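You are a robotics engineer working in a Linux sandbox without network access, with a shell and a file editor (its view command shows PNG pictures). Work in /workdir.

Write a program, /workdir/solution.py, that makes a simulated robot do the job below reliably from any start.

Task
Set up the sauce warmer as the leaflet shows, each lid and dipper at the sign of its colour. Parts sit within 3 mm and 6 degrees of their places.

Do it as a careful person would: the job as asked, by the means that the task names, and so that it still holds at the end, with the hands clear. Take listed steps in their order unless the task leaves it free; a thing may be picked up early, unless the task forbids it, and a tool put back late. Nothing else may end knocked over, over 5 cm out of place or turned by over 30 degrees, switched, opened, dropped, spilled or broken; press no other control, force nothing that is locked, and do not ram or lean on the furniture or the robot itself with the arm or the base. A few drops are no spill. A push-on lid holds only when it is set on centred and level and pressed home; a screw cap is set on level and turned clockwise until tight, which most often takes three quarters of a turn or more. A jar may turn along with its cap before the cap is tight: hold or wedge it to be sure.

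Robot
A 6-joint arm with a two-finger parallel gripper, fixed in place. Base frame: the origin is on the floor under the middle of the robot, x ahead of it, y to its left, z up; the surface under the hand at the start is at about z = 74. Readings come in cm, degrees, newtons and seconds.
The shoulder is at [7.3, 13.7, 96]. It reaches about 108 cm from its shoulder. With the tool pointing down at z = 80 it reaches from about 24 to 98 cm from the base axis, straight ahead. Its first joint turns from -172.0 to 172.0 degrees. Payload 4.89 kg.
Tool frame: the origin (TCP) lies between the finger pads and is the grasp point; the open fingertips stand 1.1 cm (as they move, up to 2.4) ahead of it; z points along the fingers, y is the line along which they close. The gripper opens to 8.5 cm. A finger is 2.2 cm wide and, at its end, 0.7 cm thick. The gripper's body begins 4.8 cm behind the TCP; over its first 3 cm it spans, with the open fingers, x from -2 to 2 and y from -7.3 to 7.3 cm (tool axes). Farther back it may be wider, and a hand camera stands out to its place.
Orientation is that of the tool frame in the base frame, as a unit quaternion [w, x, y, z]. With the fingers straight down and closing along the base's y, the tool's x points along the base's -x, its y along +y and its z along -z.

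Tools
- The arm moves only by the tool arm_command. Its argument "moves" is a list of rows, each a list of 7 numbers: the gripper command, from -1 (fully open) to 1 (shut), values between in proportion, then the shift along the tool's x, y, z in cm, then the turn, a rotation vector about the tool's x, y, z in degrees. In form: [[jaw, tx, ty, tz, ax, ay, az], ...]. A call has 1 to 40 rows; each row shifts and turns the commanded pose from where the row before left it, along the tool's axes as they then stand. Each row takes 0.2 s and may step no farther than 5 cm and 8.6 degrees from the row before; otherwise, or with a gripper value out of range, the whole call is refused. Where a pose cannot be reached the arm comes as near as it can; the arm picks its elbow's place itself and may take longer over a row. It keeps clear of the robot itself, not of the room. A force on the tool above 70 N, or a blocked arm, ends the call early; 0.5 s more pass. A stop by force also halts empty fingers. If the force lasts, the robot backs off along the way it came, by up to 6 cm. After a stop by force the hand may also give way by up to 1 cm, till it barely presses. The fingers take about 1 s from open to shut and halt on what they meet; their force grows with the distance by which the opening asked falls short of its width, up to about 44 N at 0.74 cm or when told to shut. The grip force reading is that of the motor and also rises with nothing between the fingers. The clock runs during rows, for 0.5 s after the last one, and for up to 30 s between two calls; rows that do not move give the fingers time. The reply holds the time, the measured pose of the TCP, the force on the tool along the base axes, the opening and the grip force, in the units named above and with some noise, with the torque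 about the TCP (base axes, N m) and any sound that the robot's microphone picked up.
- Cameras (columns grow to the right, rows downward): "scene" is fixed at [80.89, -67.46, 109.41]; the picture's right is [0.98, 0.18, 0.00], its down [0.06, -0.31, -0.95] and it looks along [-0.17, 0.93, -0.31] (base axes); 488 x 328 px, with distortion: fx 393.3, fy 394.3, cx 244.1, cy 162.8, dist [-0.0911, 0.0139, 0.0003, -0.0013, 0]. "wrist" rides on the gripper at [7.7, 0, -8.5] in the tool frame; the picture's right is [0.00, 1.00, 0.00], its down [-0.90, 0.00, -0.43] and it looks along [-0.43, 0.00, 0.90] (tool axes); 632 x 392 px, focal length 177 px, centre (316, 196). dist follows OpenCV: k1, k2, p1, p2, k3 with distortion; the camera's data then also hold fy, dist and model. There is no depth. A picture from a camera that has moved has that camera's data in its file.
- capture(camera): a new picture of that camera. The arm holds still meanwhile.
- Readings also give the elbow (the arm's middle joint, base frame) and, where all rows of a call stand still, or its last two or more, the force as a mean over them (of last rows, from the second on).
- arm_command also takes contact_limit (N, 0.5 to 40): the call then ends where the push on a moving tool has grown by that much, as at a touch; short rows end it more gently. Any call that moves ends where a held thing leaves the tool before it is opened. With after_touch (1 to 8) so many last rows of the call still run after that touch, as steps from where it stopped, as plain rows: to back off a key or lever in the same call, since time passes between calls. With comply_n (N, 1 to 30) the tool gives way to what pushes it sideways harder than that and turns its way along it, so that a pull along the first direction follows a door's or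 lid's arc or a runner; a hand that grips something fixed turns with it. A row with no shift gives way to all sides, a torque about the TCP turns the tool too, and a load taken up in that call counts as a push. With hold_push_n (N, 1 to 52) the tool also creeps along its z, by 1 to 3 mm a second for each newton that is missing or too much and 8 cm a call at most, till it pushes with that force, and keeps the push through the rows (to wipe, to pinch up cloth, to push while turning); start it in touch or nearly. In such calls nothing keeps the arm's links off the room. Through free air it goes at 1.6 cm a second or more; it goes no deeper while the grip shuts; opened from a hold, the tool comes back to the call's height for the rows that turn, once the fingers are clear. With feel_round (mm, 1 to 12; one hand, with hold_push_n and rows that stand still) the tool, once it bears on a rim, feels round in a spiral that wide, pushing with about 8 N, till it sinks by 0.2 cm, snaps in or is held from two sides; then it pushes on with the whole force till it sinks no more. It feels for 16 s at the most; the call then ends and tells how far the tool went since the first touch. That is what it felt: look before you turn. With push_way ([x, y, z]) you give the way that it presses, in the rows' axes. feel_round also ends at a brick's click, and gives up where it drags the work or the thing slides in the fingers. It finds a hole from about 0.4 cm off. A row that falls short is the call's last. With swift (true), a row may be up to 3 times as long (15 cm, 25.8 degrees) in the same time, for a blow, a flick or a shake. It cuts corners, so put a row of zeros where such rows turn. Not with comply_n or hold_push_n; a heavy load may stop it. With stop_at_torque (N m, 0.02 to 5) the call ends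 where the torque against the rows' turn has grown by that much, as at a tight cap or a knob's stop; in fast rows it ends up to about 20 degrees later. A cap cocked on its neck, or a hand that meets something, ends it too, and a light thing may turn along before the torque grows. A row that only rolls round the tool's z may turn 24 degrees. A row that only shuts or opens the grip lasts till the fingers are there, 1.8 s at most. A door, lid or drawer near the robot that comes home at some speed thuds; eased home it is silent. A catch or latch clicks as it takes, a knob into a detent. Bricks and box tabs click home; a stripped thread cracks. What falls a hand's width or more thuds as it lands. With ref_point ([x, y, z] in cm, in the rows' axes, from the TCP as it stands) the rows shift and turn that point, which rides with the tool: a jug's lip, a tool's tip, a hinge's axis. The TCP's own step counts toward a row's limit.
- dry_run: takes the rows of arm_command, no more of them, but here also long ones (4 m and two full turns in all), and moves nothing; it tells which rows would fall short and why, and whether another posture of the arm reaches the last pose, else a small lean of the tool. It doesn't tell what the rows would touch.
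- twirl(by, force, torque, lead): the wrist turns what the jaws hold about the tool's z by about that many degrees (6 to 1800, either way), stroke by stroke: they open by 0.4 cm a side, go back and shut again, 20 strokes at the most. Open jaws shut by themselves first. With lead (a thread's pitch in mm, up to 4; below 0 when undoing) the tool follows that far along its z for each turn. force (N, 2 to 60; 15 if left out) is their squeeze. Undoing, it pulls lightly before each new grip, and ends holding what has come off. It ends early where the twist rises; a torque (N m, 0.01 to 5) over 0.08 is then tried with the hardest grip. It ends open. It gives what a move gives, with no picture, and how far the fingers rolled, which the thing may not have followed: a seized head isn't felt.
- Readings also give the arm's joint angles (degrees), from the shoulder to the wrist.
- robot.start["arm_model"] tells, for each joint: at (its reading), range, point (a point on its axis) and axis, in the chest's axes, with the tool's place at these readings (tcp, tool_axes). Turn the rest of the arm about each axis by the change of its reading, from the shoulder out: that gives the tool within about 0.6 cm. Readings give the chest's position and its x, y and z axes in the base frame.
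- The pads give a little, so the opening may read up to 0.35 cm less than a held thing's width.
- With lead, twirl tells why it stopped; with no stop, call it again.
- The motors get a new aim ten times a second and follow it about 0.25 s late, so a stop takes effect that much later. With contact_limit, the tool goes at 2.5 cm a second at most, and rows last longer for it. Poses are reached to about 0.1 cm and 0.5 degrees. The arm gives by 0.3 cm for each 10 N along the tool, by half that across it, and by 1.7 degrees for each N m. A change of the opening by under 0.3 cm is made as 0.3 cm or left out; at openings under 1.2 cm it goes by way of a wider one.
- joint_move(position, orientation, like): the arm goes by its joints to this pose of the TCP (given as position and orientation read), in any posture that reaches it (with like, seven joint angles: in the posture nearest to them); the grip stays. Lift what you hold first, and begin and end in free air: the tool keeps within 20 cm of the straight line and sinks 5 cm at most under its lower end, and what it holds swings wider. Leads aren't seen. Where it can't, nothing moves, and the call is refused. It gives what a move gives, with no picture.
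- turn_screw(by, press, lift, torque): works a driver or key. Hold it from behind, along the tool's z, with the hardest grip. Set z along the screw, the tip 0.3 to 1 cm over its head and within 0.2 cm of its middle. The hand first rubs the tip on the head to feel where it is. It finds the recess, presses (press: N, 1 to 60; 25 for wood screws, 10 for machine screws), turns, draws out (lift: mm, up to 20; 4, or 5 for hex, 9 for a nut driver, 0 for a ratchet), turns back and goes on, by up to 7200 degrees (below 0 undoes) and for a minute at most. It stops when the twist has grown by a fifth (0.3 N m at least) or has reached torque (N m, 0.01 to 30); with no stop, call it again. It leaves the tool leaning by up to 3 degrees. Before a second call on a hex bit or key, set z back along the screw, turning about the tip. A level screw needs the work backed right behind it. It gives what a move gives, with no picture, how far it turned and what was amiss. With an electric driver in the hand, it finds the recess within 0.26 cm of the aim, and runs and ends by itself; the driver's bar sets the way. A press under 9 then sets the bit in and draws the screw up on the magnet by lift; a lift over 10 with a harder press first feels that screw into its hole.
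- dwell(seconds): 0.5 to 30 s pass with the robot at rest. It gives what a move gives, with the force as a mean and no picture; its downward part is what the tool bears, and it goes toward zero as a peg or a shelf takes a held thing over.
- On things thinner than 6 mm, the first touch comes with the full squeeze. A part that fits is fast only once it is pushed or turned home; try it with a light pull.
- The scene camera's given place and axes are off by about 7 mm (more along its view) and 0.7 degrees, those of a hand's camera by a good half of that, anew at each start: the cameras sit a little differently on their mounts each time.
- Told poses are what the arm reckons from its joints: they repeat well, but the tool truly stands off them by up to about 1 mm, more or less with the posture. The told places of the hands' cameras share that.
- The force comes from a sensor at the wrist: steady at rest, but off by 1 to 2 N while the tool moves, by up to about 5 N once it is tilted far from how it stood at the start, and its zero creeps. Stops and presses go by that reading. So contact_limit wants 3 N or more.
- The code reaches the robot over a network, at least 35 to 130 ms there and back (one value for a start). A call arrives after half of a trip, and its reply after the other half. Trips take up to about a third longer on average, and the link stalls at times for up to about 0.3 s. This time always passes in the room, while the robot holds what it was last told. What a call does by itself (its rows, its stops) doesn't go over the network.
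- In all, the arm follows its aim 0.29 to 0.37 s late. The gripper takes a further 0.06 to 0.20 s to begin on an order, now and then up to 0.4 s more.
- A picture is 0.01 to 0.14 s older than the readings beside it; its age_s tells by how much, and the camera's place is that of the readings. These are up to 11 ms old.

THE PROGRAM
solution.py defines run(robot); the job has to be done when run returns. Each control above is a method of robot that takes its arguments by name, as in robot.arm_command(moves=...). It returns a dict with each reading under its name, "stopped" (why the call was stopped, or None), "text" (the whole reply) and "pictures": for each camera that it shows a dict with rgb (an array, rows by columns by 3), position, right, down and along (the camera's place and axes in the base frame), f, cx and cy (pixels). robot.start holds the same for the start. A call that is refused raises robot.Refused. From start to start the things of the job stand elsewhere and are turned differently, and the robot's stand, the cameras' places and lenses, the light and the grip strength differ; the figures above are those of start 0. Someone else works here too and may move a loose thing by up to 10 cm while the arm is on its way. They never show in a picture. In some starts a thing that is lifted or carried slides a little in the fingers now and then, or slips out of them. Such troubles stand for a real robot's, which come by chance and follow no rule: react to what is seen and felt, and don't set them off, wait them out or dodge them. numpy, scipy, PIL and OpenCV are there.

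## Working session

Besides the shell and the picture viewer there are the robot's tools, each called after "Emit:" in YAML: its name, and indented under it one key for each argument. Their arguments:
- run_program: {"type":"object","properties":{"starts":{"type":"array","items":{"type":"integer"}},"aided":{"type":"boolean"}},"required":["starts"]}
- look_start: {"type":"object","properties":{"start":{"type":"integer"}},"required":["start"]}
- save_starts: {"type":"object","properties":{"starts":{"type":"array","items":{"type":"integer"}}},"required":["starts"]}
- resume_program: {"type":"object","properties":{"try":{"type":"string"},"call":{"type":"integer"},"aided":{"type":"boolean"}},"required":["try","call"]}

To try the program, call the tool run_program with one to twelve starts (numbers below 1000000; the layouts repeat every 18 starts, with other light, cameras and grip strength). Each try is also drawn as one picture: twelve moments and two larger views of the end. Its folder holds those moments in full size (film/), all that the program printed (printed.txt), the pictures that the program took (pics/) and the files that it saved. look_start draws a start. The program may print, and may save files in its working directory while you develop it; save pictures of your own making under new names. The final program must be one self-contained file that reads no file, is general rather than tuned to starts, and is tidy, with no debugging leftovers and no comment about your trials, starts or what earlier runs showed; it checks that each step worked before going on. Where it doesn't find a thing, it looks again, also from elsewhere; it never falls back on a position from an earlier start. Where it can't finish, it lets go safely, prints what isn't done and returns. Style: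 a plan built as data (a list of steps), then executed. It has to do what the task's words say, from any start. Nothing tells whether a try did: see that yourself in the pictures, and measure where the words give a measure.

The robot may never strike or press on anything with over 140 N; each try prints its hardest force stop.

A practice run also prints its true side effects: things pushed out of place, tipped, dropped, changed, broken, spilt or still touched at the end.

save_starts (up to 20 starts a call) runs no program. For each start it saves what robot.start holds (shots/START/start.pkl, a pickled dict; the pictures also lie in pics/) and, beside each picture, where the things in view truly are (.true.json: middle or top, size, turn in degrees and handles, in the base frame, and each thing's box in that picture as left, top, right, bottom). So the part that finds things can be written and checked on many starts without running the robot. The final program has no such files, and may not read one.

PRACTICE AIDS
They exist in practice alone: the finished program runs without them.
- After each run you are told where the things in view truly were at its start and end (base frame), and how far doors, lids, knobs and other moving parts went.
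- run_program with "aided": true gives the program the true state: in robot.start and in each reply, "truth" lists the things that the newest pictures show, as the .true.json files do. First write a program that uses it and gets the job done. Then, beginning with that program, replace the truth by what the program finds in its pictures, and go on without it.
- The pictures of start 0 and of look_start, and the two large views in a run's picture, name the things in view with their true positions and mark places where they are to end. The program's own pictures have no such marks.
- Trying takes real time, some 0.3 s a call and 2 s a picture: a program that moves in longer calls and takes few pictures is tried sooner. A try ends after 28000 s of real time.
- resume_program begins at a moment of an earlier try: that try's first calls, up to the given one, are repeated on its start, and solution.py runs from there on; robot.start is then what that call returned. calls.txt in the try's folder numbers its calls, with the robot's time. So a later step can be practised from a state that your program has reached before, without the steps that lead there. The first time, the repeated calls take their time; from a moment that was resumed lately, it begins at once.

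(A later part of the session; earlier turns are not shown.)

```bash
cd /workdir; ls; cat build.sh; wc -l src/*
```

```text
__pycache__
ba.py
build.sh
dev.py
e1.py
e2.py
e3.py
e4.py
e5.py
ed.py
explib.py
fitshape.py
fs2.py
fs3.py
fs4.py
head.py
inject.txt
lg.sh
lint.py
maxtrouble.txt
mm.py
mont.py
mont2.py
ortho.py
pic.py
pics
plot.py
resume.txt
runs
shots
show.py
solution.py
src
src_bak_025
src_bak_030
src_bak_031
src_bak_033
src_bak_036
src_bak_038
src_bak_039pre
src_bak_040
src_bak_043
src_bak_044
st.py
start0
sv
t1.py
t10.py
t11.py
t12.py
t13.py
t14.py
t15.py
t16.py
t17.py
t18.py
t19.py
t2.py
t20.py
t21.py
t22.py
t23.py
t24.py
t25.py
t26.py
t27.py
t3.py
t30.py
t31.py
t32.py
t33.py
t34.py
t35.py
t36.py
t37.py
t38.py
t39.py
t4.py
t40.py
t41.py
t42.py
t43.py
t44.py
t45.py
t46.py
t47.py
t48.py
t49.py
t5.py
t50.py
t51.py
t52.py
t53.py
t54.py
t55.py
t56.py
t57.py
t58.py
t59.py
t6.py
t60.py
t61.py
t62.py
t63.py
t64.py
t65.py
t66.py
t67.py
t68.py
t69.py
t7.py
t70.py
t71.py
t72.py
t8.py
t9.py
up.py
v
#!/bin/bash
# build.sh [extra files]: concatenates src/[a-s]_*.py and the extras into solution.py
cd /workdir; cat src/[a-s]_*.py "$@" > solution.py; python3 -m py_compile solution.py && wc -l solution.py
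python3 /workdir/lint.py
   258 src/a_geometry.py
   332 src/b_parts.py
    53 src/c_gripper.py
   176 src/d_vision.py
   402 src/e_search.py
   144 src/f_arm.py
   373 src/g_world.py
   224 src/h_scout.py
   313 src/m_worker.py
    31 src/p_plan.py
    11 src/r_run.py
    28 src/t_survey.py
   170 src/x_debug.py
    46 src/y_exp.py
  2561 total
```

```bash
cd /workdir; cat src/g_world.py src/h_scout.py
```

```text
# ---------------------------------------------------------------------------------- planning

AMPLE = 3.0         # clearances beyond this are not told apart
BACK_OFF = 6.0      # from here, along its axis, the tool goes straight in to a grasp
HOVER = 1.0         # a part is lined up this far over the mouth of its seat
TOUCH = 0.4         # the fingertips feel their way down from this high
LINK_RADIUS = 6.0
AWKWARD = 4.5       # from this cost of a transfer on, a detour is worth a thought
REGRASP = 1.2       # the cost of putting a part down and taking it anew


@dataclass(eq=False)
class Thing:
    kind: Kind
    pose: np.ndarray
    place: np.ndarray = None        # where it sits in the frame of the warmer's base, once it does
    lost: bool = False              # it is no longer at its pose

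    @property
    def middle(self):
        return moved(self.pose, self.kind.shape.middle)


@dataclass(frozen=True, eq=False)
class Transfer:
    """A part's pose and its goal, each turned as suits the grasp."""
    cost: float
    thing: Thing
    grasp: Grasp
    source: np.ndarray
    goal: np.ndarray


def raised(pose, by):
    return shift(0, 0, by) @ pose


def way_in(pose, grasp):
    """The corners of the tool's way to a grasp of a part at a pose."""
    tool = pose @ grasp.first
    beside = tool @ shift(grasp.sidle, 0, 0)
    return [beside @ shift(0, 0, -BACK_OFF), beside, tool]


def lowest(shape, pose):
    return moved(pose, shape.outline)[:, 2].min()


def tipped(shape, rest, grasp):
    """The pose from which a part sinks into a rest: just over it and, if the hand would lie too flat, tipped up."""
    lean = swing((rest @ grasp.tool)[:3, 2], -Z)
    turn = unit(lean) * min(norm(lean) - 45, 50) * (norm(lean) > 65)
    pose = nudged(rest, turn=turn, about=moved(rest, shape.middle))
    return raised(pose, lowest(shape, rest) + 2 * TOUCH - lowest(shape, pose))


def clearance(balls, bodies):
    """The least distance from balls (rows of x, y, z, radius) to (shape, pose) bodies."""
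    least = AMPLE
    low, high = (balls[:, :3] - balls[:, 3:]).min(0), (balls[:, :3] + balls[:, 3:]).max(0)
    for shape, pose in bodies:
        middle = moved(pose, shape.middle)
        if norm(middle - np.clip(middle, low, high)) < shape.radius + least:
            local = (balls[:, :3] - pose[:3, 3]) @ pose[:3, :3]
            near = np.maximum(shape.bounds[0] - local, local - shape.bounds[1]).max(1) < least + balls[:, 3]
            if near.any():
                least = min(least, (shape.distance(local[near]) - balls[near, 3]).min())
    return least


def risk(room):
    """The cost of working with some clearance."""
    return 5 * ramp(room, 1.3, 0) ** 2 if room > 0.12 else np.inf


def placed(balls, poses):
    return np.vstack([np.c_[moved(pose, balls[:, :3]), balls[:, 3]] for pose in poses])


class World:
    """What stands where, and the grasps and routes that keep clear of it."""

    def __init__(self, links):
        self.links, self.things, self.stands = links, [], {}
        self.board = shift(0, 0, TABLE_HEIGHT + BOARD_THICKNESS)
        self.furniture = []
        self.load = self.grasp = None       # the thing in the hand, which is not among the things
        self.shunned = []                   # tool poses at which the present step has failed
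        self.pedestal = blocks((0, 0, 34, 27, 0, 80), (6, 0, 17, 17, 80, 104))

    def bodies(self, *but):
        return ([(thing.kind.shape, thing.pose) for thing in self.things if thing not in but and not thing.lost]
                + [stand for thing, stand in self.stands.items() if not (thing.lost and thing.kind.name == "leaflet")])

    def obstacles(self, *but):
        """All that the hand could hit; the robot's own pedestal comes last."""
        return [*self.bodies(*but), *((shape, self.board) for shape in self.furniture),
                (self.pedestal, np.eye(4))]

    @property
    def carried(self):
        """The shape in the hand and its pose in the tool's frame, if there is one."""
        return self.load and (self.load.kind.shape, inverse(self.grasp.tool))

    def riders(self, thing):
        """The things that go along when one moves."""
        return [other for other in self.things if thing.kind.name == "base" and other.place is not None]

    def relocate(self, thing, pose):
        change = pose @ inverse(thing.pose)
        for other in [thing, *self.riders(thing)]:
            other.pose = change @ other.pose
        if thing.kind.name == "leaflet":
            self.stands[thing] = thing.kind.stand, pose

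    def hand_clearance(self, poses, opening, bodies, load=None):
        """The clearance of the hand, of a (shape, pose) load in it and of the arm at tool poses."""
        solved = [self.links.solve(pose) for pose in poses]
        if min(room for room, _, _ in solved) < 0:
            return -1.0
        balls = hand_balls(round(opening, 1))
        if load:
            balls = np.vstack([balls, np.insert(moved(load[1], load[0].outline), 3, 0.1, axis=1)])
        links = np.insert(np.vstack([points for _, _, points in solved]), 3, LINK_RADIUS, axis=1)
        return min(clearance(placed(balls, poses), bodies), clearance(links, bodies[:-1]))

    def hidden(self, thing, pose, grasp):
        """How much of the lower end of a held part the hand and other things hide from the camera."""
        outline, tool = thing.kind.shape.outline, pose @ grasp.tool
        eye = moved(tool, CAMERA_IN_TOOL[:3, 3])
        points = moved(pose, outline[outline[:, 2] < 3.5][::3])
        hidden = np.zeros(len(points), bool)
        for shape, at in [(hand_shape(grasp.width), tool), *self.bodies(thing)]:
            if norm(moved(at, shape.middle) - pose[:3, 3]) < shape.radius + 15:
                hidden |= shape.hides(moved(inverse(at), points), moved(inverse(at), eye))
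        return hidden.mean()

    def cheapest(self, poses, grasp, rate, near, limit):
        """(cost, pose) for the pose of a part at which a grasp is best, or None."""
        roll_now, ranked, best = self.links.solve(near)[1], [], None
        for pose in poses:
            tool = pose @ grasp.tool
            lean = angle_between(tool[:3, 2], -Z)
            room, roll, _ = self.links.solve(tool) if lean < 70 else (0, 0, 0)
            if room > 0:
                failures = sum(np.less(gap(tool, other), (5, 25)).all() for other in self.shunned)
                ranked.append((lean / 50 + ramp(room, 4, 0) + abs(roll - roll_now) / 500 + failures, pose))
        for cost, pose in sorted(ranked, key=lambda pair: pair[0]):
            if cost >= limit:
                break
            cost += rate(pose)
            if cost < limit:
                limit, best = cost, (cost, pose)
        return best

    def landed(self, thing, pose):
        """A pose of a part, raised or lowered till it is just over what lies under it."""
        points, fall = moved(pose, thing.kind.shape.points), AMPLE
        for shape, at in self.obstacles(thing):
            enter, leave = shape.crossings(shape.solids, moved(inverse(at), points), -at[2:3, :3])
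            fall = enter.min(where=(leave > enter) & (enter > -0.4), initial=fall)
        return raised(pose, 0.2 - fall)

    def way_out(self, thing, pose, grasp):
        """The corners of the tool's way as it lifts a part."""
        if grasp.wedging:
            return [*(pose @ tool for tool in grasp.wedging[1:]), raised(pose @ grasp.tool, 5)]
        stages = [pose]
        if grasp.rearing:
            pivot, up = grasp.rearing
            turn = swing(pose[:3, :3] @ up, Z) / 6
            for _ in range(6):
                stages.append(self.landed(thing, nudged(stages[-1], turn=turn, about=moved(stages[-1], pivot))))
        return [stage @ grasp.tool for stage in (*stages[1:], raised(stages[-1], 2), raised(stages[-1], 4))]

    def pick_clearance(self, thing, grasp, pose):
        own, (far, beside, tool) = [(thing.kind.shape, pose)], way_in(pose, grasp)
        way = [tool, beside, beside @ shift(0, 0, -2), beside @ shift(0, 0, -4), far]
        balls = hand_balls(round(grasp.opening, 1))
        if (placed(balls, [tool])[:, 2].min() + grasp.grounded < self.board[2, 3] - BOARD_THICKNESS
                or clearance(placed(balls, way), own) < min(0.15, (grasp.opening - grasp.width) / 4)):
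            return -1.0
        out, obstacles = self.way_out(thing, pose, grasp), self.obstacles(thing)
        ways = [*way, self.above(far, far[2, 3] + 4)], [*out, raised(out[-1], 3)]
        return min(self.hand_clearance([raised(tool, TOUCH * grasp.grounded) for tool in tools], opening, obstacles)
                   for tools, opening in zip(ways, (grasp.opening, grasp.width)))

    def way_up(self, start, pose):
        """The tool's way as it lifts its load from a pose; from under other things, it first draws it aside."""
        shape, bodies = self.load.kind.shape, self.bodies()
        way, balls = self.way_out(self.load, pose, self.grasp), np.insert(moved(pose, shape.outline), 3, 0, axis=1)

        def headroom(offset):
            return min(0.6, clearance(placed(balls, [shift(offset + z * Z) for z in np.arange(2.5, 14, 0.5)]), bodies))

        def room(offset):
            tools = [*line(raised(start, 1), shift(offset + Z) @ start, 1), *(shift(offset) @ tool for tool in way)]
            return min(headroom(offset), 0.1 + self.hand_clearance(tools, self.grasp.width, self.obstacles(),
                                                                   self.carried)) - 0.03 * norm(offset)
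        if headroom(0 * X) < 0.4 and not self.load.kind.heavy:
            offset = max((far * side for far in (1.5, 3, 5, 8) for side in ring(12)), key=room)
            if room(offset) > headroom(0 * X):
                return [raised(start, 1), shift(offset + Z) @ start, *(shift(offset) @ tool for tool in way)]
        return way

    def place_clearance(self, thing, grasp, goal):
        if thing.kind.heavy and grasp.rearing:
            return self.pick_clearance(thing, grasp, goal)
        tool = raised(goal @ grasp.tool, thing.kind.drop)
        way = [tool @ shift(0, 0, -by) for by in (0, 2, 4, BACK_OFF)] + [raised(tool, by) for by in (2, 5, 9)]
        allowance = 1.0 if thing.kind.drop else 0.0     # these fingertips end just over the plate
        return min(self.hand_clearance(way[:1], grasp.opening, self.obstacles(thing)) * (1 + 5 * allowance),
                   self.hand_clearance(way[1:], grasp.opening, self.obstacles(thing)))

    def best_source(self, thing, grasp, source, near, limit, leeway=0.0):
        if grasp.grounded and not thing.kind.heavy and abs(source[2, 2]) > 0.5:
            return None
        return self.cheapest(thing.kind.equivalents(source), grasp,
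                             lambda pose: risk(self.pick_clearance(thing, grasp, pose) + leeway), near, limit)

    def best_goal(self, thing, grasp, goals, near, limit=np.inf):
        def rate(goal):
            cost = risk(self.place_clearance(thing, grasp, goal))
            return cost if cost > limit else cost + 4 * ramp(
                self.hidden(thing, raised(goal, thing.kind.entry + HOVER / 2), grasp), 0.35, 0.9)
        return self.cheapest(goals, grasp, rate, near, limit)

    def transfer(self, thing, source, goals, near, limit=np.inf, picks=None, makeshifts=False):
        """The best way to take a part from a pose to one of some others, or None.

        If the grasps that are clear there are known, picks gives the best source for each.
        """
        best = None
        for grasp in sorted(picks or thing.kind.grasps, key=lambda grasp: grasp.cost):
            if not goals or grasp.cost >= limit or grasp.makeshift > makeshifts:
                continue
            pick = picks[grasp] if picks else self.best_source(thing, grasp, source, near, limit - grasp.cost)
            put = pick and self.best_goal(thing, grasp, goals, pick[1] @ grasp.tool, limit - grasp.cost - pick[0])
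            if put:
                limit = grasp.cost + pick[0] + put[0]
                best = Transfer(limit, thing, grasp, pick[1], put[1])
        return best

    def free_spots(self, thing):
        """Places on the board with room round them, those in easy reach first."""
        if thing.kind.heavy:
            return [self.stands[thing][1]]
        spots, bodies = [], self.bodies(thing)
        for x, y in itertools.product(range(-39, 40, 3), range(-12, 13, 2)):
            spot = self.board @ shift(x, y, 0)
            room = min(10, *(BOARD_SIZE / 2 + 2 - np.abs([x, y])),
                       *(shape.distance(moved(inverse(pose), [spot[:3, 3] + Z]))[0] for shape, pose in bodies))
            spots.append((abs(norm((spot[:3, 3] - self.links.shoulder)[:2]) - 55) / 8 - room, spot))
        chosen = []
        for _, spot in sorted(spots, key=lambda pair: pair[0]):
            if len(chosen) < 4 and all(gap(spot, other)[0] > 10 for other in chosen):
                chosen.append(spot)
        return chosen

    def resting_poses(self, thing, turn, spot):
        """Poses, headed every way, in which a part can lie at a spot without touching anything."""
        if thing.kind.heavy:
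            return thing.kind.equivalents(spot)
        shape, pose = thing.kind.shape, spin(turn)
        pose = shift(-moved(pose, shape.middle) * (1, 1, 0) - lowest(shape, pose) * Z) @ pose
        poses = [spot @ spin(yaw * Z) @ pose for yaw in range(0, 360, 20)]
        return [pose for pose in poses
                if clearance(np.insert(moved(pose, shape.outline), 3, 0, axis=1), self.bodies(thing)) > 1.5
                and (abs(moved(inverse(self.board) @ pose, shape.outline)[:, :2]) < BOARD_SIZE / 2 + 1).all()]

    def stand_up(self, thing, source, spot, near, limit, picks=None):
        """The best transfer that leaves a part upright at a spot, or None."""
        for tilt in thing.kind.steady:
            goals = self.resting_poses(thing, -tilt * Y, spot)
            if transfer := self.transfer(thing, source, goals, near, limit, picks, makeshifts=True):
                return transfer
        return None

    def lay_down(self, thing, rest, near, limit, picks):
        """The best transfer that leaves a part lying in a rest, or None."""
        best = None
        for grasp, pick in picks.items():
            goal = tipped(thing.kind.shape, rest, grasp)
            if transfer := self.transfer(thing, thing.pose, [goal], near, limit, {grasp: pick}, makeshifts=True):
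                best, limit = transfer, transfer.cost
        return best

    def lying_poses(self, thing, spot):
        """Poses in which a fallen part can be laid at a spot; one that can roll stays rolled as it is."""
        turn = max(thing.kind.tumbles[:None if thing.kind.symmetry == 1 else 1],
                   key=lambda turn: spin(turn)[2, :3] @ thing.pose[2, :3])
        return self.resting_poses(thing, turn, spot) if thing.pose[2, 2] < 0.9 else []

    def next_move(self, things, goals, near, leeway=0.0):
        """The transfer of one of some parts to a goal or, if that is awkward, to a free spot; or None.
< truncated lines 296-352 >
...s, load=None):
        """Lists of poses that lead over everything to a goal; a load stays as low as is safe."""
        margin, floor = (2.0, min(start[2, 3], goal[2, 3])) if load else (2.5, max(start[2, 3], goal[2, 3]))

        def least_height(pose, low):
            return next((height for height in np.arange(low, floor + 38, 1.5) if self.hand_clearance(
                [self.above(pose, height)], opening, bodies, load) > margin), np.inf)
        for rise, bulge in itertools.product((0, 5, 12, 20), (0, 1, 10, -10)):
            poses = [start, *self.traverse(start, goal, bulge)]
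            lows = np.maximum(floor + rise, [start[2, 3], *[0] * (len(poses) - 2), goal[2, 3]])
            least = np.array([*map(least_height, poses, lows)])
            if np.isfinite(least).all():
                apart = abs(np.subtract.outer(*[np.arange(len(poses))] * 2))
                heights = (least - 2.5 * np.maximum(apart - 1, 0)).max(1)
                heights = np.minimum(np.maximum.accumulate(heights), np.maximum.accumulate(heights[::-1])[::-1])
                across = [*map(self.above, poses, heights)]
                across[1:] = [pose for a, b in itertools.pairwise(across) for pose in line(a, b, 4.6)]
                if all(self.hand_clearance(across[k:k + 4], opening, bodies, load) > 0.7 * margin
                       for k in range(0, len(across), 4)):
                    yield [*line(start, across[0]), *across, *line(across[-1], goal), goal]


def travel(arm, world, goal, then=()):
    """Takes the hand, and what it holds, by a clear route to a pose from which it can go on to others."""
    routes = world.routes(arm.pose, goal, arm.opening, world.obstacles(), world.carried)
    route = next((route for route in itertools.islice(routes, 8) if arm.can_follow(route, then)), None)
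    if route is None:
        raise Trouble("there is no clear route")
    if not arm.follow(route):
        raise Trouble(f"the arm was stopped on its way: {arm.stopped}")


# ----------------------------------------------------------------------------------- looking

RESTING = (0.1, 0.1, 0.02, 0.5, 0.5, 1.5)         # how a thing may have moved on what it rests on
SLIDING = (0.1, 0.1, 0.002, 0.005, 0.005, 1.5)    # and the base, which stays flat on the board
PERCHES = (-1.0, 0.0, 1.6, 2.6, 10.3, 11.1)       # heights of the table, the board and the warmer's parts


class Scout:
    """Looks for things with the hand camera, and keeps the world's account of them true."""

    def __init__(self, arm, world):
        self.arm, self.world, self.kinds, self.base = arm, world, make_kinds(), None
        self.vain_searches = 0      # after each, the camera looks from another side

    def look_at(self, spot, distance, turn=0, lean=0):
        """The view down on a point in the board's frame, in a list that is empty if none can be had."""
        world, arm = self.world, self.arm
        target, yaw = moved(world.board, spot), heading(world.board) + 90 + turn
        outward = cross(unit((target - arm.links.shoulder) * (1, 1, 0)), Z)
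        for back, tilt in itertools.product((0, 6, 12), (0, 10, -10, 20, -20, 30, -30, 40, 50)):
            pose = tool_pose(target, yaw, tilt * outward - lean * spin(yaw * Z)[:3, 1])
            pose = pose @ shift(-2, 0, -CAMERA_IN_TOOL[2, 3] - distance - back)
            if world.hand_clearance([pose], arm.opening, world.obstacles(), world.carried) > 2.7:
                with contextlib.suppress(Trouble):
                    travel(arm, world, pose)
                    view = arm.look()
                    view.carried = [(world.carried[0], arm.pose @ world.carried[1])] if world.load else []
                    return [view]
        return []

    def survey(self, xs, ys, distance=32, turn=0):
        """Views down on a grid of points in the board's frame."""
        return [view for row, y in enumerate(ys) for x in xs[::(-1) ** row]
                for view in self.look_at((x, y, 0), distance, turn)]

    def find_board(self):
        """Finds the board from high up, turning to either side until it shows; gives the views."""
        world, shape, views = self.world, board_shape(), []
        ahead = np.degrees(np.arctan2(self.arm.pose[1, 3], self.arm.pose[0, 3]))
        for bearing in ahead + np.array([0, 30, -30, 60, -60, 90, -90]):
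            for reach in (48, 56, 64):
                with contextlib.suppress(Trouble):
                    travel(self.arm, world, tool_pose(spin(bearing * Z)[:3, :3] @ (reach, 0, TABLE_HEIGHT + 48),
                                                      bearing))
                    views.append(self.arm.look())
                    break
            if len(views) >= 3:
                sweep = Sweep(views, world.board, (-60, -110), (120, 110), 1.0)
                for guess in sweep.guesses(shape, [spin(yaw * Z) for yaw in range(0, 180, 2)], 1):
                    found = fitted(shape, guess, views, (), give=(5, 5, 0.1, 0.1, 0.1, 5), reaches=(6, 4, 3, 2))
                    if found.support > 0.1:
                        pose = found.pose
                        world.board = pose if pose[:2, 1] @ pose[:2, 3] > 0 else pose @ spin(180 * Z)
                        world.furniture = [table_shape()]
                        return views
        raise Trouble("the board is not to be seen")

    def find_base(self, views):
        """Finds the warmer's base, and on it how the camera truly sits; gives the near views."""
        world, kind = self.world, self.kinds["base"]
        for shifted in (0, 8, -8):
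            if shifted:
                views += self.survey((shifted - 15, shifted + 15), (shifted, 0), 38)
            found = search(Sweep(views, world.board, (-45, -25), (45, 30), 0.4), kind, kind.rests, 1, [], [])
            if found:
                x, y, _ = moved(inverse(world.board), found[0].pose[:3, 3])
                near = [view for turn, lean in ((0, -8), (-60, 15), (-120, 15), (0, 25), (60, 15), (120, 15))
                        for view in self.look_at((x, y - 1.5, DECK), 24, turn, lean)]
                pose = calibrate(self.arm.mount, kind.shape, found[0].pose, near + views)
                if match(kind.shape, pose, near).support > 0.5:
                    self.base = Thing(kind, pose)
                    world.things.append(self.base)
                    return near
                self.arm.mount.pose = np.eye(4)
        raise Trouble("the warmer's base is not to be seen")

    def note(self, sweep, kind, count):
        """Adds up to count parts of a kind, standing or else lying, to the world; tells how many."""
        world, others = self.world, self.world.bodies()
        stands = [(kind.stand, np.eye(4))] if kind.stand else []
        found = search(sweep, kind, kind.rests, count, others, others, stands)
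        if len(found) < count and not stands:
            found = search(sweep, kind, kind.rests + kind.falls, count, others, others)
        for candidate in found:
            world.things.append(Thing(kind, candidate.pose))
            if stands:
                world.stands[world.things[-1]] = kind.stand, candidate.pose
        return len(found)

    def find_all(self, wanted):
        """Finds the board, the base, the leaflet and the parts, whose kinds wanted counts."""
        world, board = self.world, board_shape()
        high = self.find_board()
        views = self.survey((-36, -12, 12, 36), (-11, 12))
        views += self.find_base(views)[1::2]
        world.board = fit(board, world.board, views, world.bodies(), give=(3, 3, 0.5, 0.1, 0.1, 3),
                          reaches=(6, 4, 3, 2, 1.5))
        world.board[2, 3] = self.base.pose[2, 3]
        missing = wanted + collections.Counter(["leaflet"])
        for margin, xs, ys, distance in ((0, (), (), 0), (8, (-46, -24, 0, 24, 46), (-16, 0, 16), 26),
                                         (20, (-60, -30, 0, 30, 60), (-18, 20), 44)):
            views += self.survey(xs, ys, distance)
            sweep = Sweep(views, world.board, (-56 - margin, -22), (56 + margin, 38 + margin))
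            coarse = Sweep(views + high, world.board, (-50, 10), (50, 70), 0.5)
            for name, kind in self.kinds.items():
                if missing[name]:
                    missing[name] -= self.note(coarse if name == "leaflet" else sweep, kind, missing[name])
            if not missing.total():
                return
        raise Trouble("not to be seen: " + ", ".join(missing.elements()))

    def candidates(self, thing, sweep, seats=()):
        """Matches for a lost thing, the best first. If none is good, it may lean or lie on others."""
        world, kind, riders = self.world, thing.kind, self.world.riders(thing)
        others = [*world.bodies(*riders), (world.furniture[0], world.board)]
        twins = [(shape, pose) for shape, pose in others if shape is kind.shape]
        along = [(rider.kind.shape, inverse(thing.pose) @ rider.pose) for rider in riders]

        def borne(matches):
            return [found for found in matches
                    if is_sound(kind.shape, found, others, twins) and touches(kind.shape, found.pose, others)]
        found = borne(fit_at_rest(kind, guess, sweep, world.bodies(), (0.4, 0.4, 0.3, 8, 8, 8))
                      for guess in (thing.pose, *seats))
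        if all(candidate.merit < 0.78 for candidate in found):
            found += search(sweep, kind, kind.rests + kind.falls, 2, others, twins, along)
        if all(candidate.merit < 0.7 for candidate in found) and kind.shape.dyed:
            spots = [spot for spot in sweep.spots(kind.shape.dyed[0])
                     if clearance(np.array([[*spot, 0]]), world.bodies()) > 0.15]
            found += borne(fit_at_rest(kind, guess, sweep, world.bodies(), (0.5, 0.5, 0.7, 8, 8, 15))
                           for spot in spots[:3] for guess in poses_about(kind.shape, spot, sweep.views))
        if all(candidate.merit < 0.78 for candidate in found) and kind.name == "plate":
            views = sorted(sweep.views, key=lambda view: norm(view.eye - thing.middle))[:6]
            edges = [ends for ends in long_edges(views, thing.middle)
                     if clearance(np.insert(spaced(*ends, 2), 3, 0, axis=1), world.bodies()) > -0.2
                     and np.median([clearance(np.array([[*point, 0]]), world.bodies()) for point in spaced(*ends, 2)]) > 0.4]
            found += borne(fit_at_rest(kind, guess, sweep, world.bodies(), (0.5, 0.5, 0.7, 8, 8, 8))
                           for ends in edges[:12] for guess in poses_along(kind.shape, ends, views))
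        if all(candidate.merit < 0.58 for candidate in found):
            found += borne(search(sweep, kind, [(turn, PERCHES) for turn in kind.slants()], 4, others, twins, along))
        found.sort(key=lambda candidate: -candidate.merit)
        if found and kind.tumbles:
            best = found[0].pose
            askew = borne(fit_at_rest(kind, nudged(best, turn=turn * axis, about=moved(best, kind.shape.middle)),
                                      sweep, world.bodies(), (0.5, 0.5, 0.7, 8, 8, 8))
                          for axis in best[:3, :3].T for turn in (-15, 15))
            found[0] = max([found[0], *askew], key=lambda candidate: candidate.merit)
        return found

    def sweep_round(self, thing, views, reach, cell):
        x, y, _ = moved(inverse(self.world.board), thing.middle)
        reach += thing.kind.shape.radius
        return Sweep(views[:], self.world.board, (x - reach, max(y - reach, -24)), (x + reach, y + reach),
                     cell * (2 if thing.kind.shape.radius > 20 else 1))

    def examine(self, thing, pose, views):
        """Looks from near by for a thing at about a pose, and notes it as it shows; adds to the views."""
        world, shape = self.world, thing.kind.shape
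        world.relocate(thing, pose)
        thing.lost = False
        spot = moved(inverse(world.board), thing.middle)
        near = [view for turn in (0, -100, 100) for view in self.look_at(spot, 17 + shape.radius, turn, 15)]
        views += near
        if thing.place is not None:
            self.refit(self.base, near)
        thing.lost = True
        found = self.candidates(thing, self.sweep_round(thing, near or views, 3, 0.2))
        if found and found[0].edges > 1.25 * SURE:
            world.relocate(thing, right_way_up(shape, found[0].pose, near or views))
            thing.lost = False

    def find_again(self, thing, seats):
        """Looks for a lost thing in some seats and round where it was, and for what it may have upset."""
        world, views, last, thing.lost = self.world, [], thing.pose, True
        x, y, _ = moved(inverse(world.board), thing.middle)
        for spread, distance in ((7, 29), (15, 33), (30, 38)):
            xs, ys = (x - spread, x + spread), np.clip((y - spread, y + spread), -20, 24)
            views += self.survey(xs, ys, distance, wrapped(70 * self.vain_searches))
            for candidate in self.candidates(thing, self.sweep_round(thing, views, 1.5 * spread + 6, 0.25), seats)[:2]:
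                self.examine(thing, candidate.pose, views)
                if not thing.lost:
                    for other in world.things:
                        other.lost |= other is not thing and other.place is None and self.has_left(other, views)
                    return
            world.relocate(thing, last)
        self.vain_searches += 1
        raise Gone(f"the {thing.kind.name} is not to be seen any more")

    def refit(self, thing, views, give=RESTING):
        """Fits a thing to views near its known pose. False if they show that it is not there."""
        shape, give = thing.kind.shape, SLIDING if thing is self.base else give
        found = fitted(shape, thing.pose, views, self.world.bodies(thing), give=give, reaches=(3, 2, 1.5, 1.2))
        there = found.support > SURE and norm(moved(found.pose, shape.middle) - thing.middle) < 0.6
        if there:
            self.world.relocate(thing, found.pose)
        return there or found.shown < 0.08

    def has_left(self, thing, views):
        """Whether views show a thing's spot well, and the thing not on it."""
        shape, others = thing.kind.shape, self.world.bodies(thing)
        views = [view for view in views if norm(thing.middle - view.eye) < 30 + shape.radius]
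        if thing.lost or not views:
            return False
        found = fitted(shape, thing.pose, views, others, give=RESTING, reaches=(3, 1.5))
        return found.shown > 0.25 and found.edges + 0.15 * found.colours < 0.3

    def confirm(self, thing, view):
        """Makes sure that a thing and the loose ones round it are where they were."""
        gone = [] if self.refit(thing, [view]) else [thing]
        gone += [other for other in self.world.things
                 if other is not thing and other.place is None and self.has_left(other, [view])]
        if gone:
            raise Missing(gone)
```

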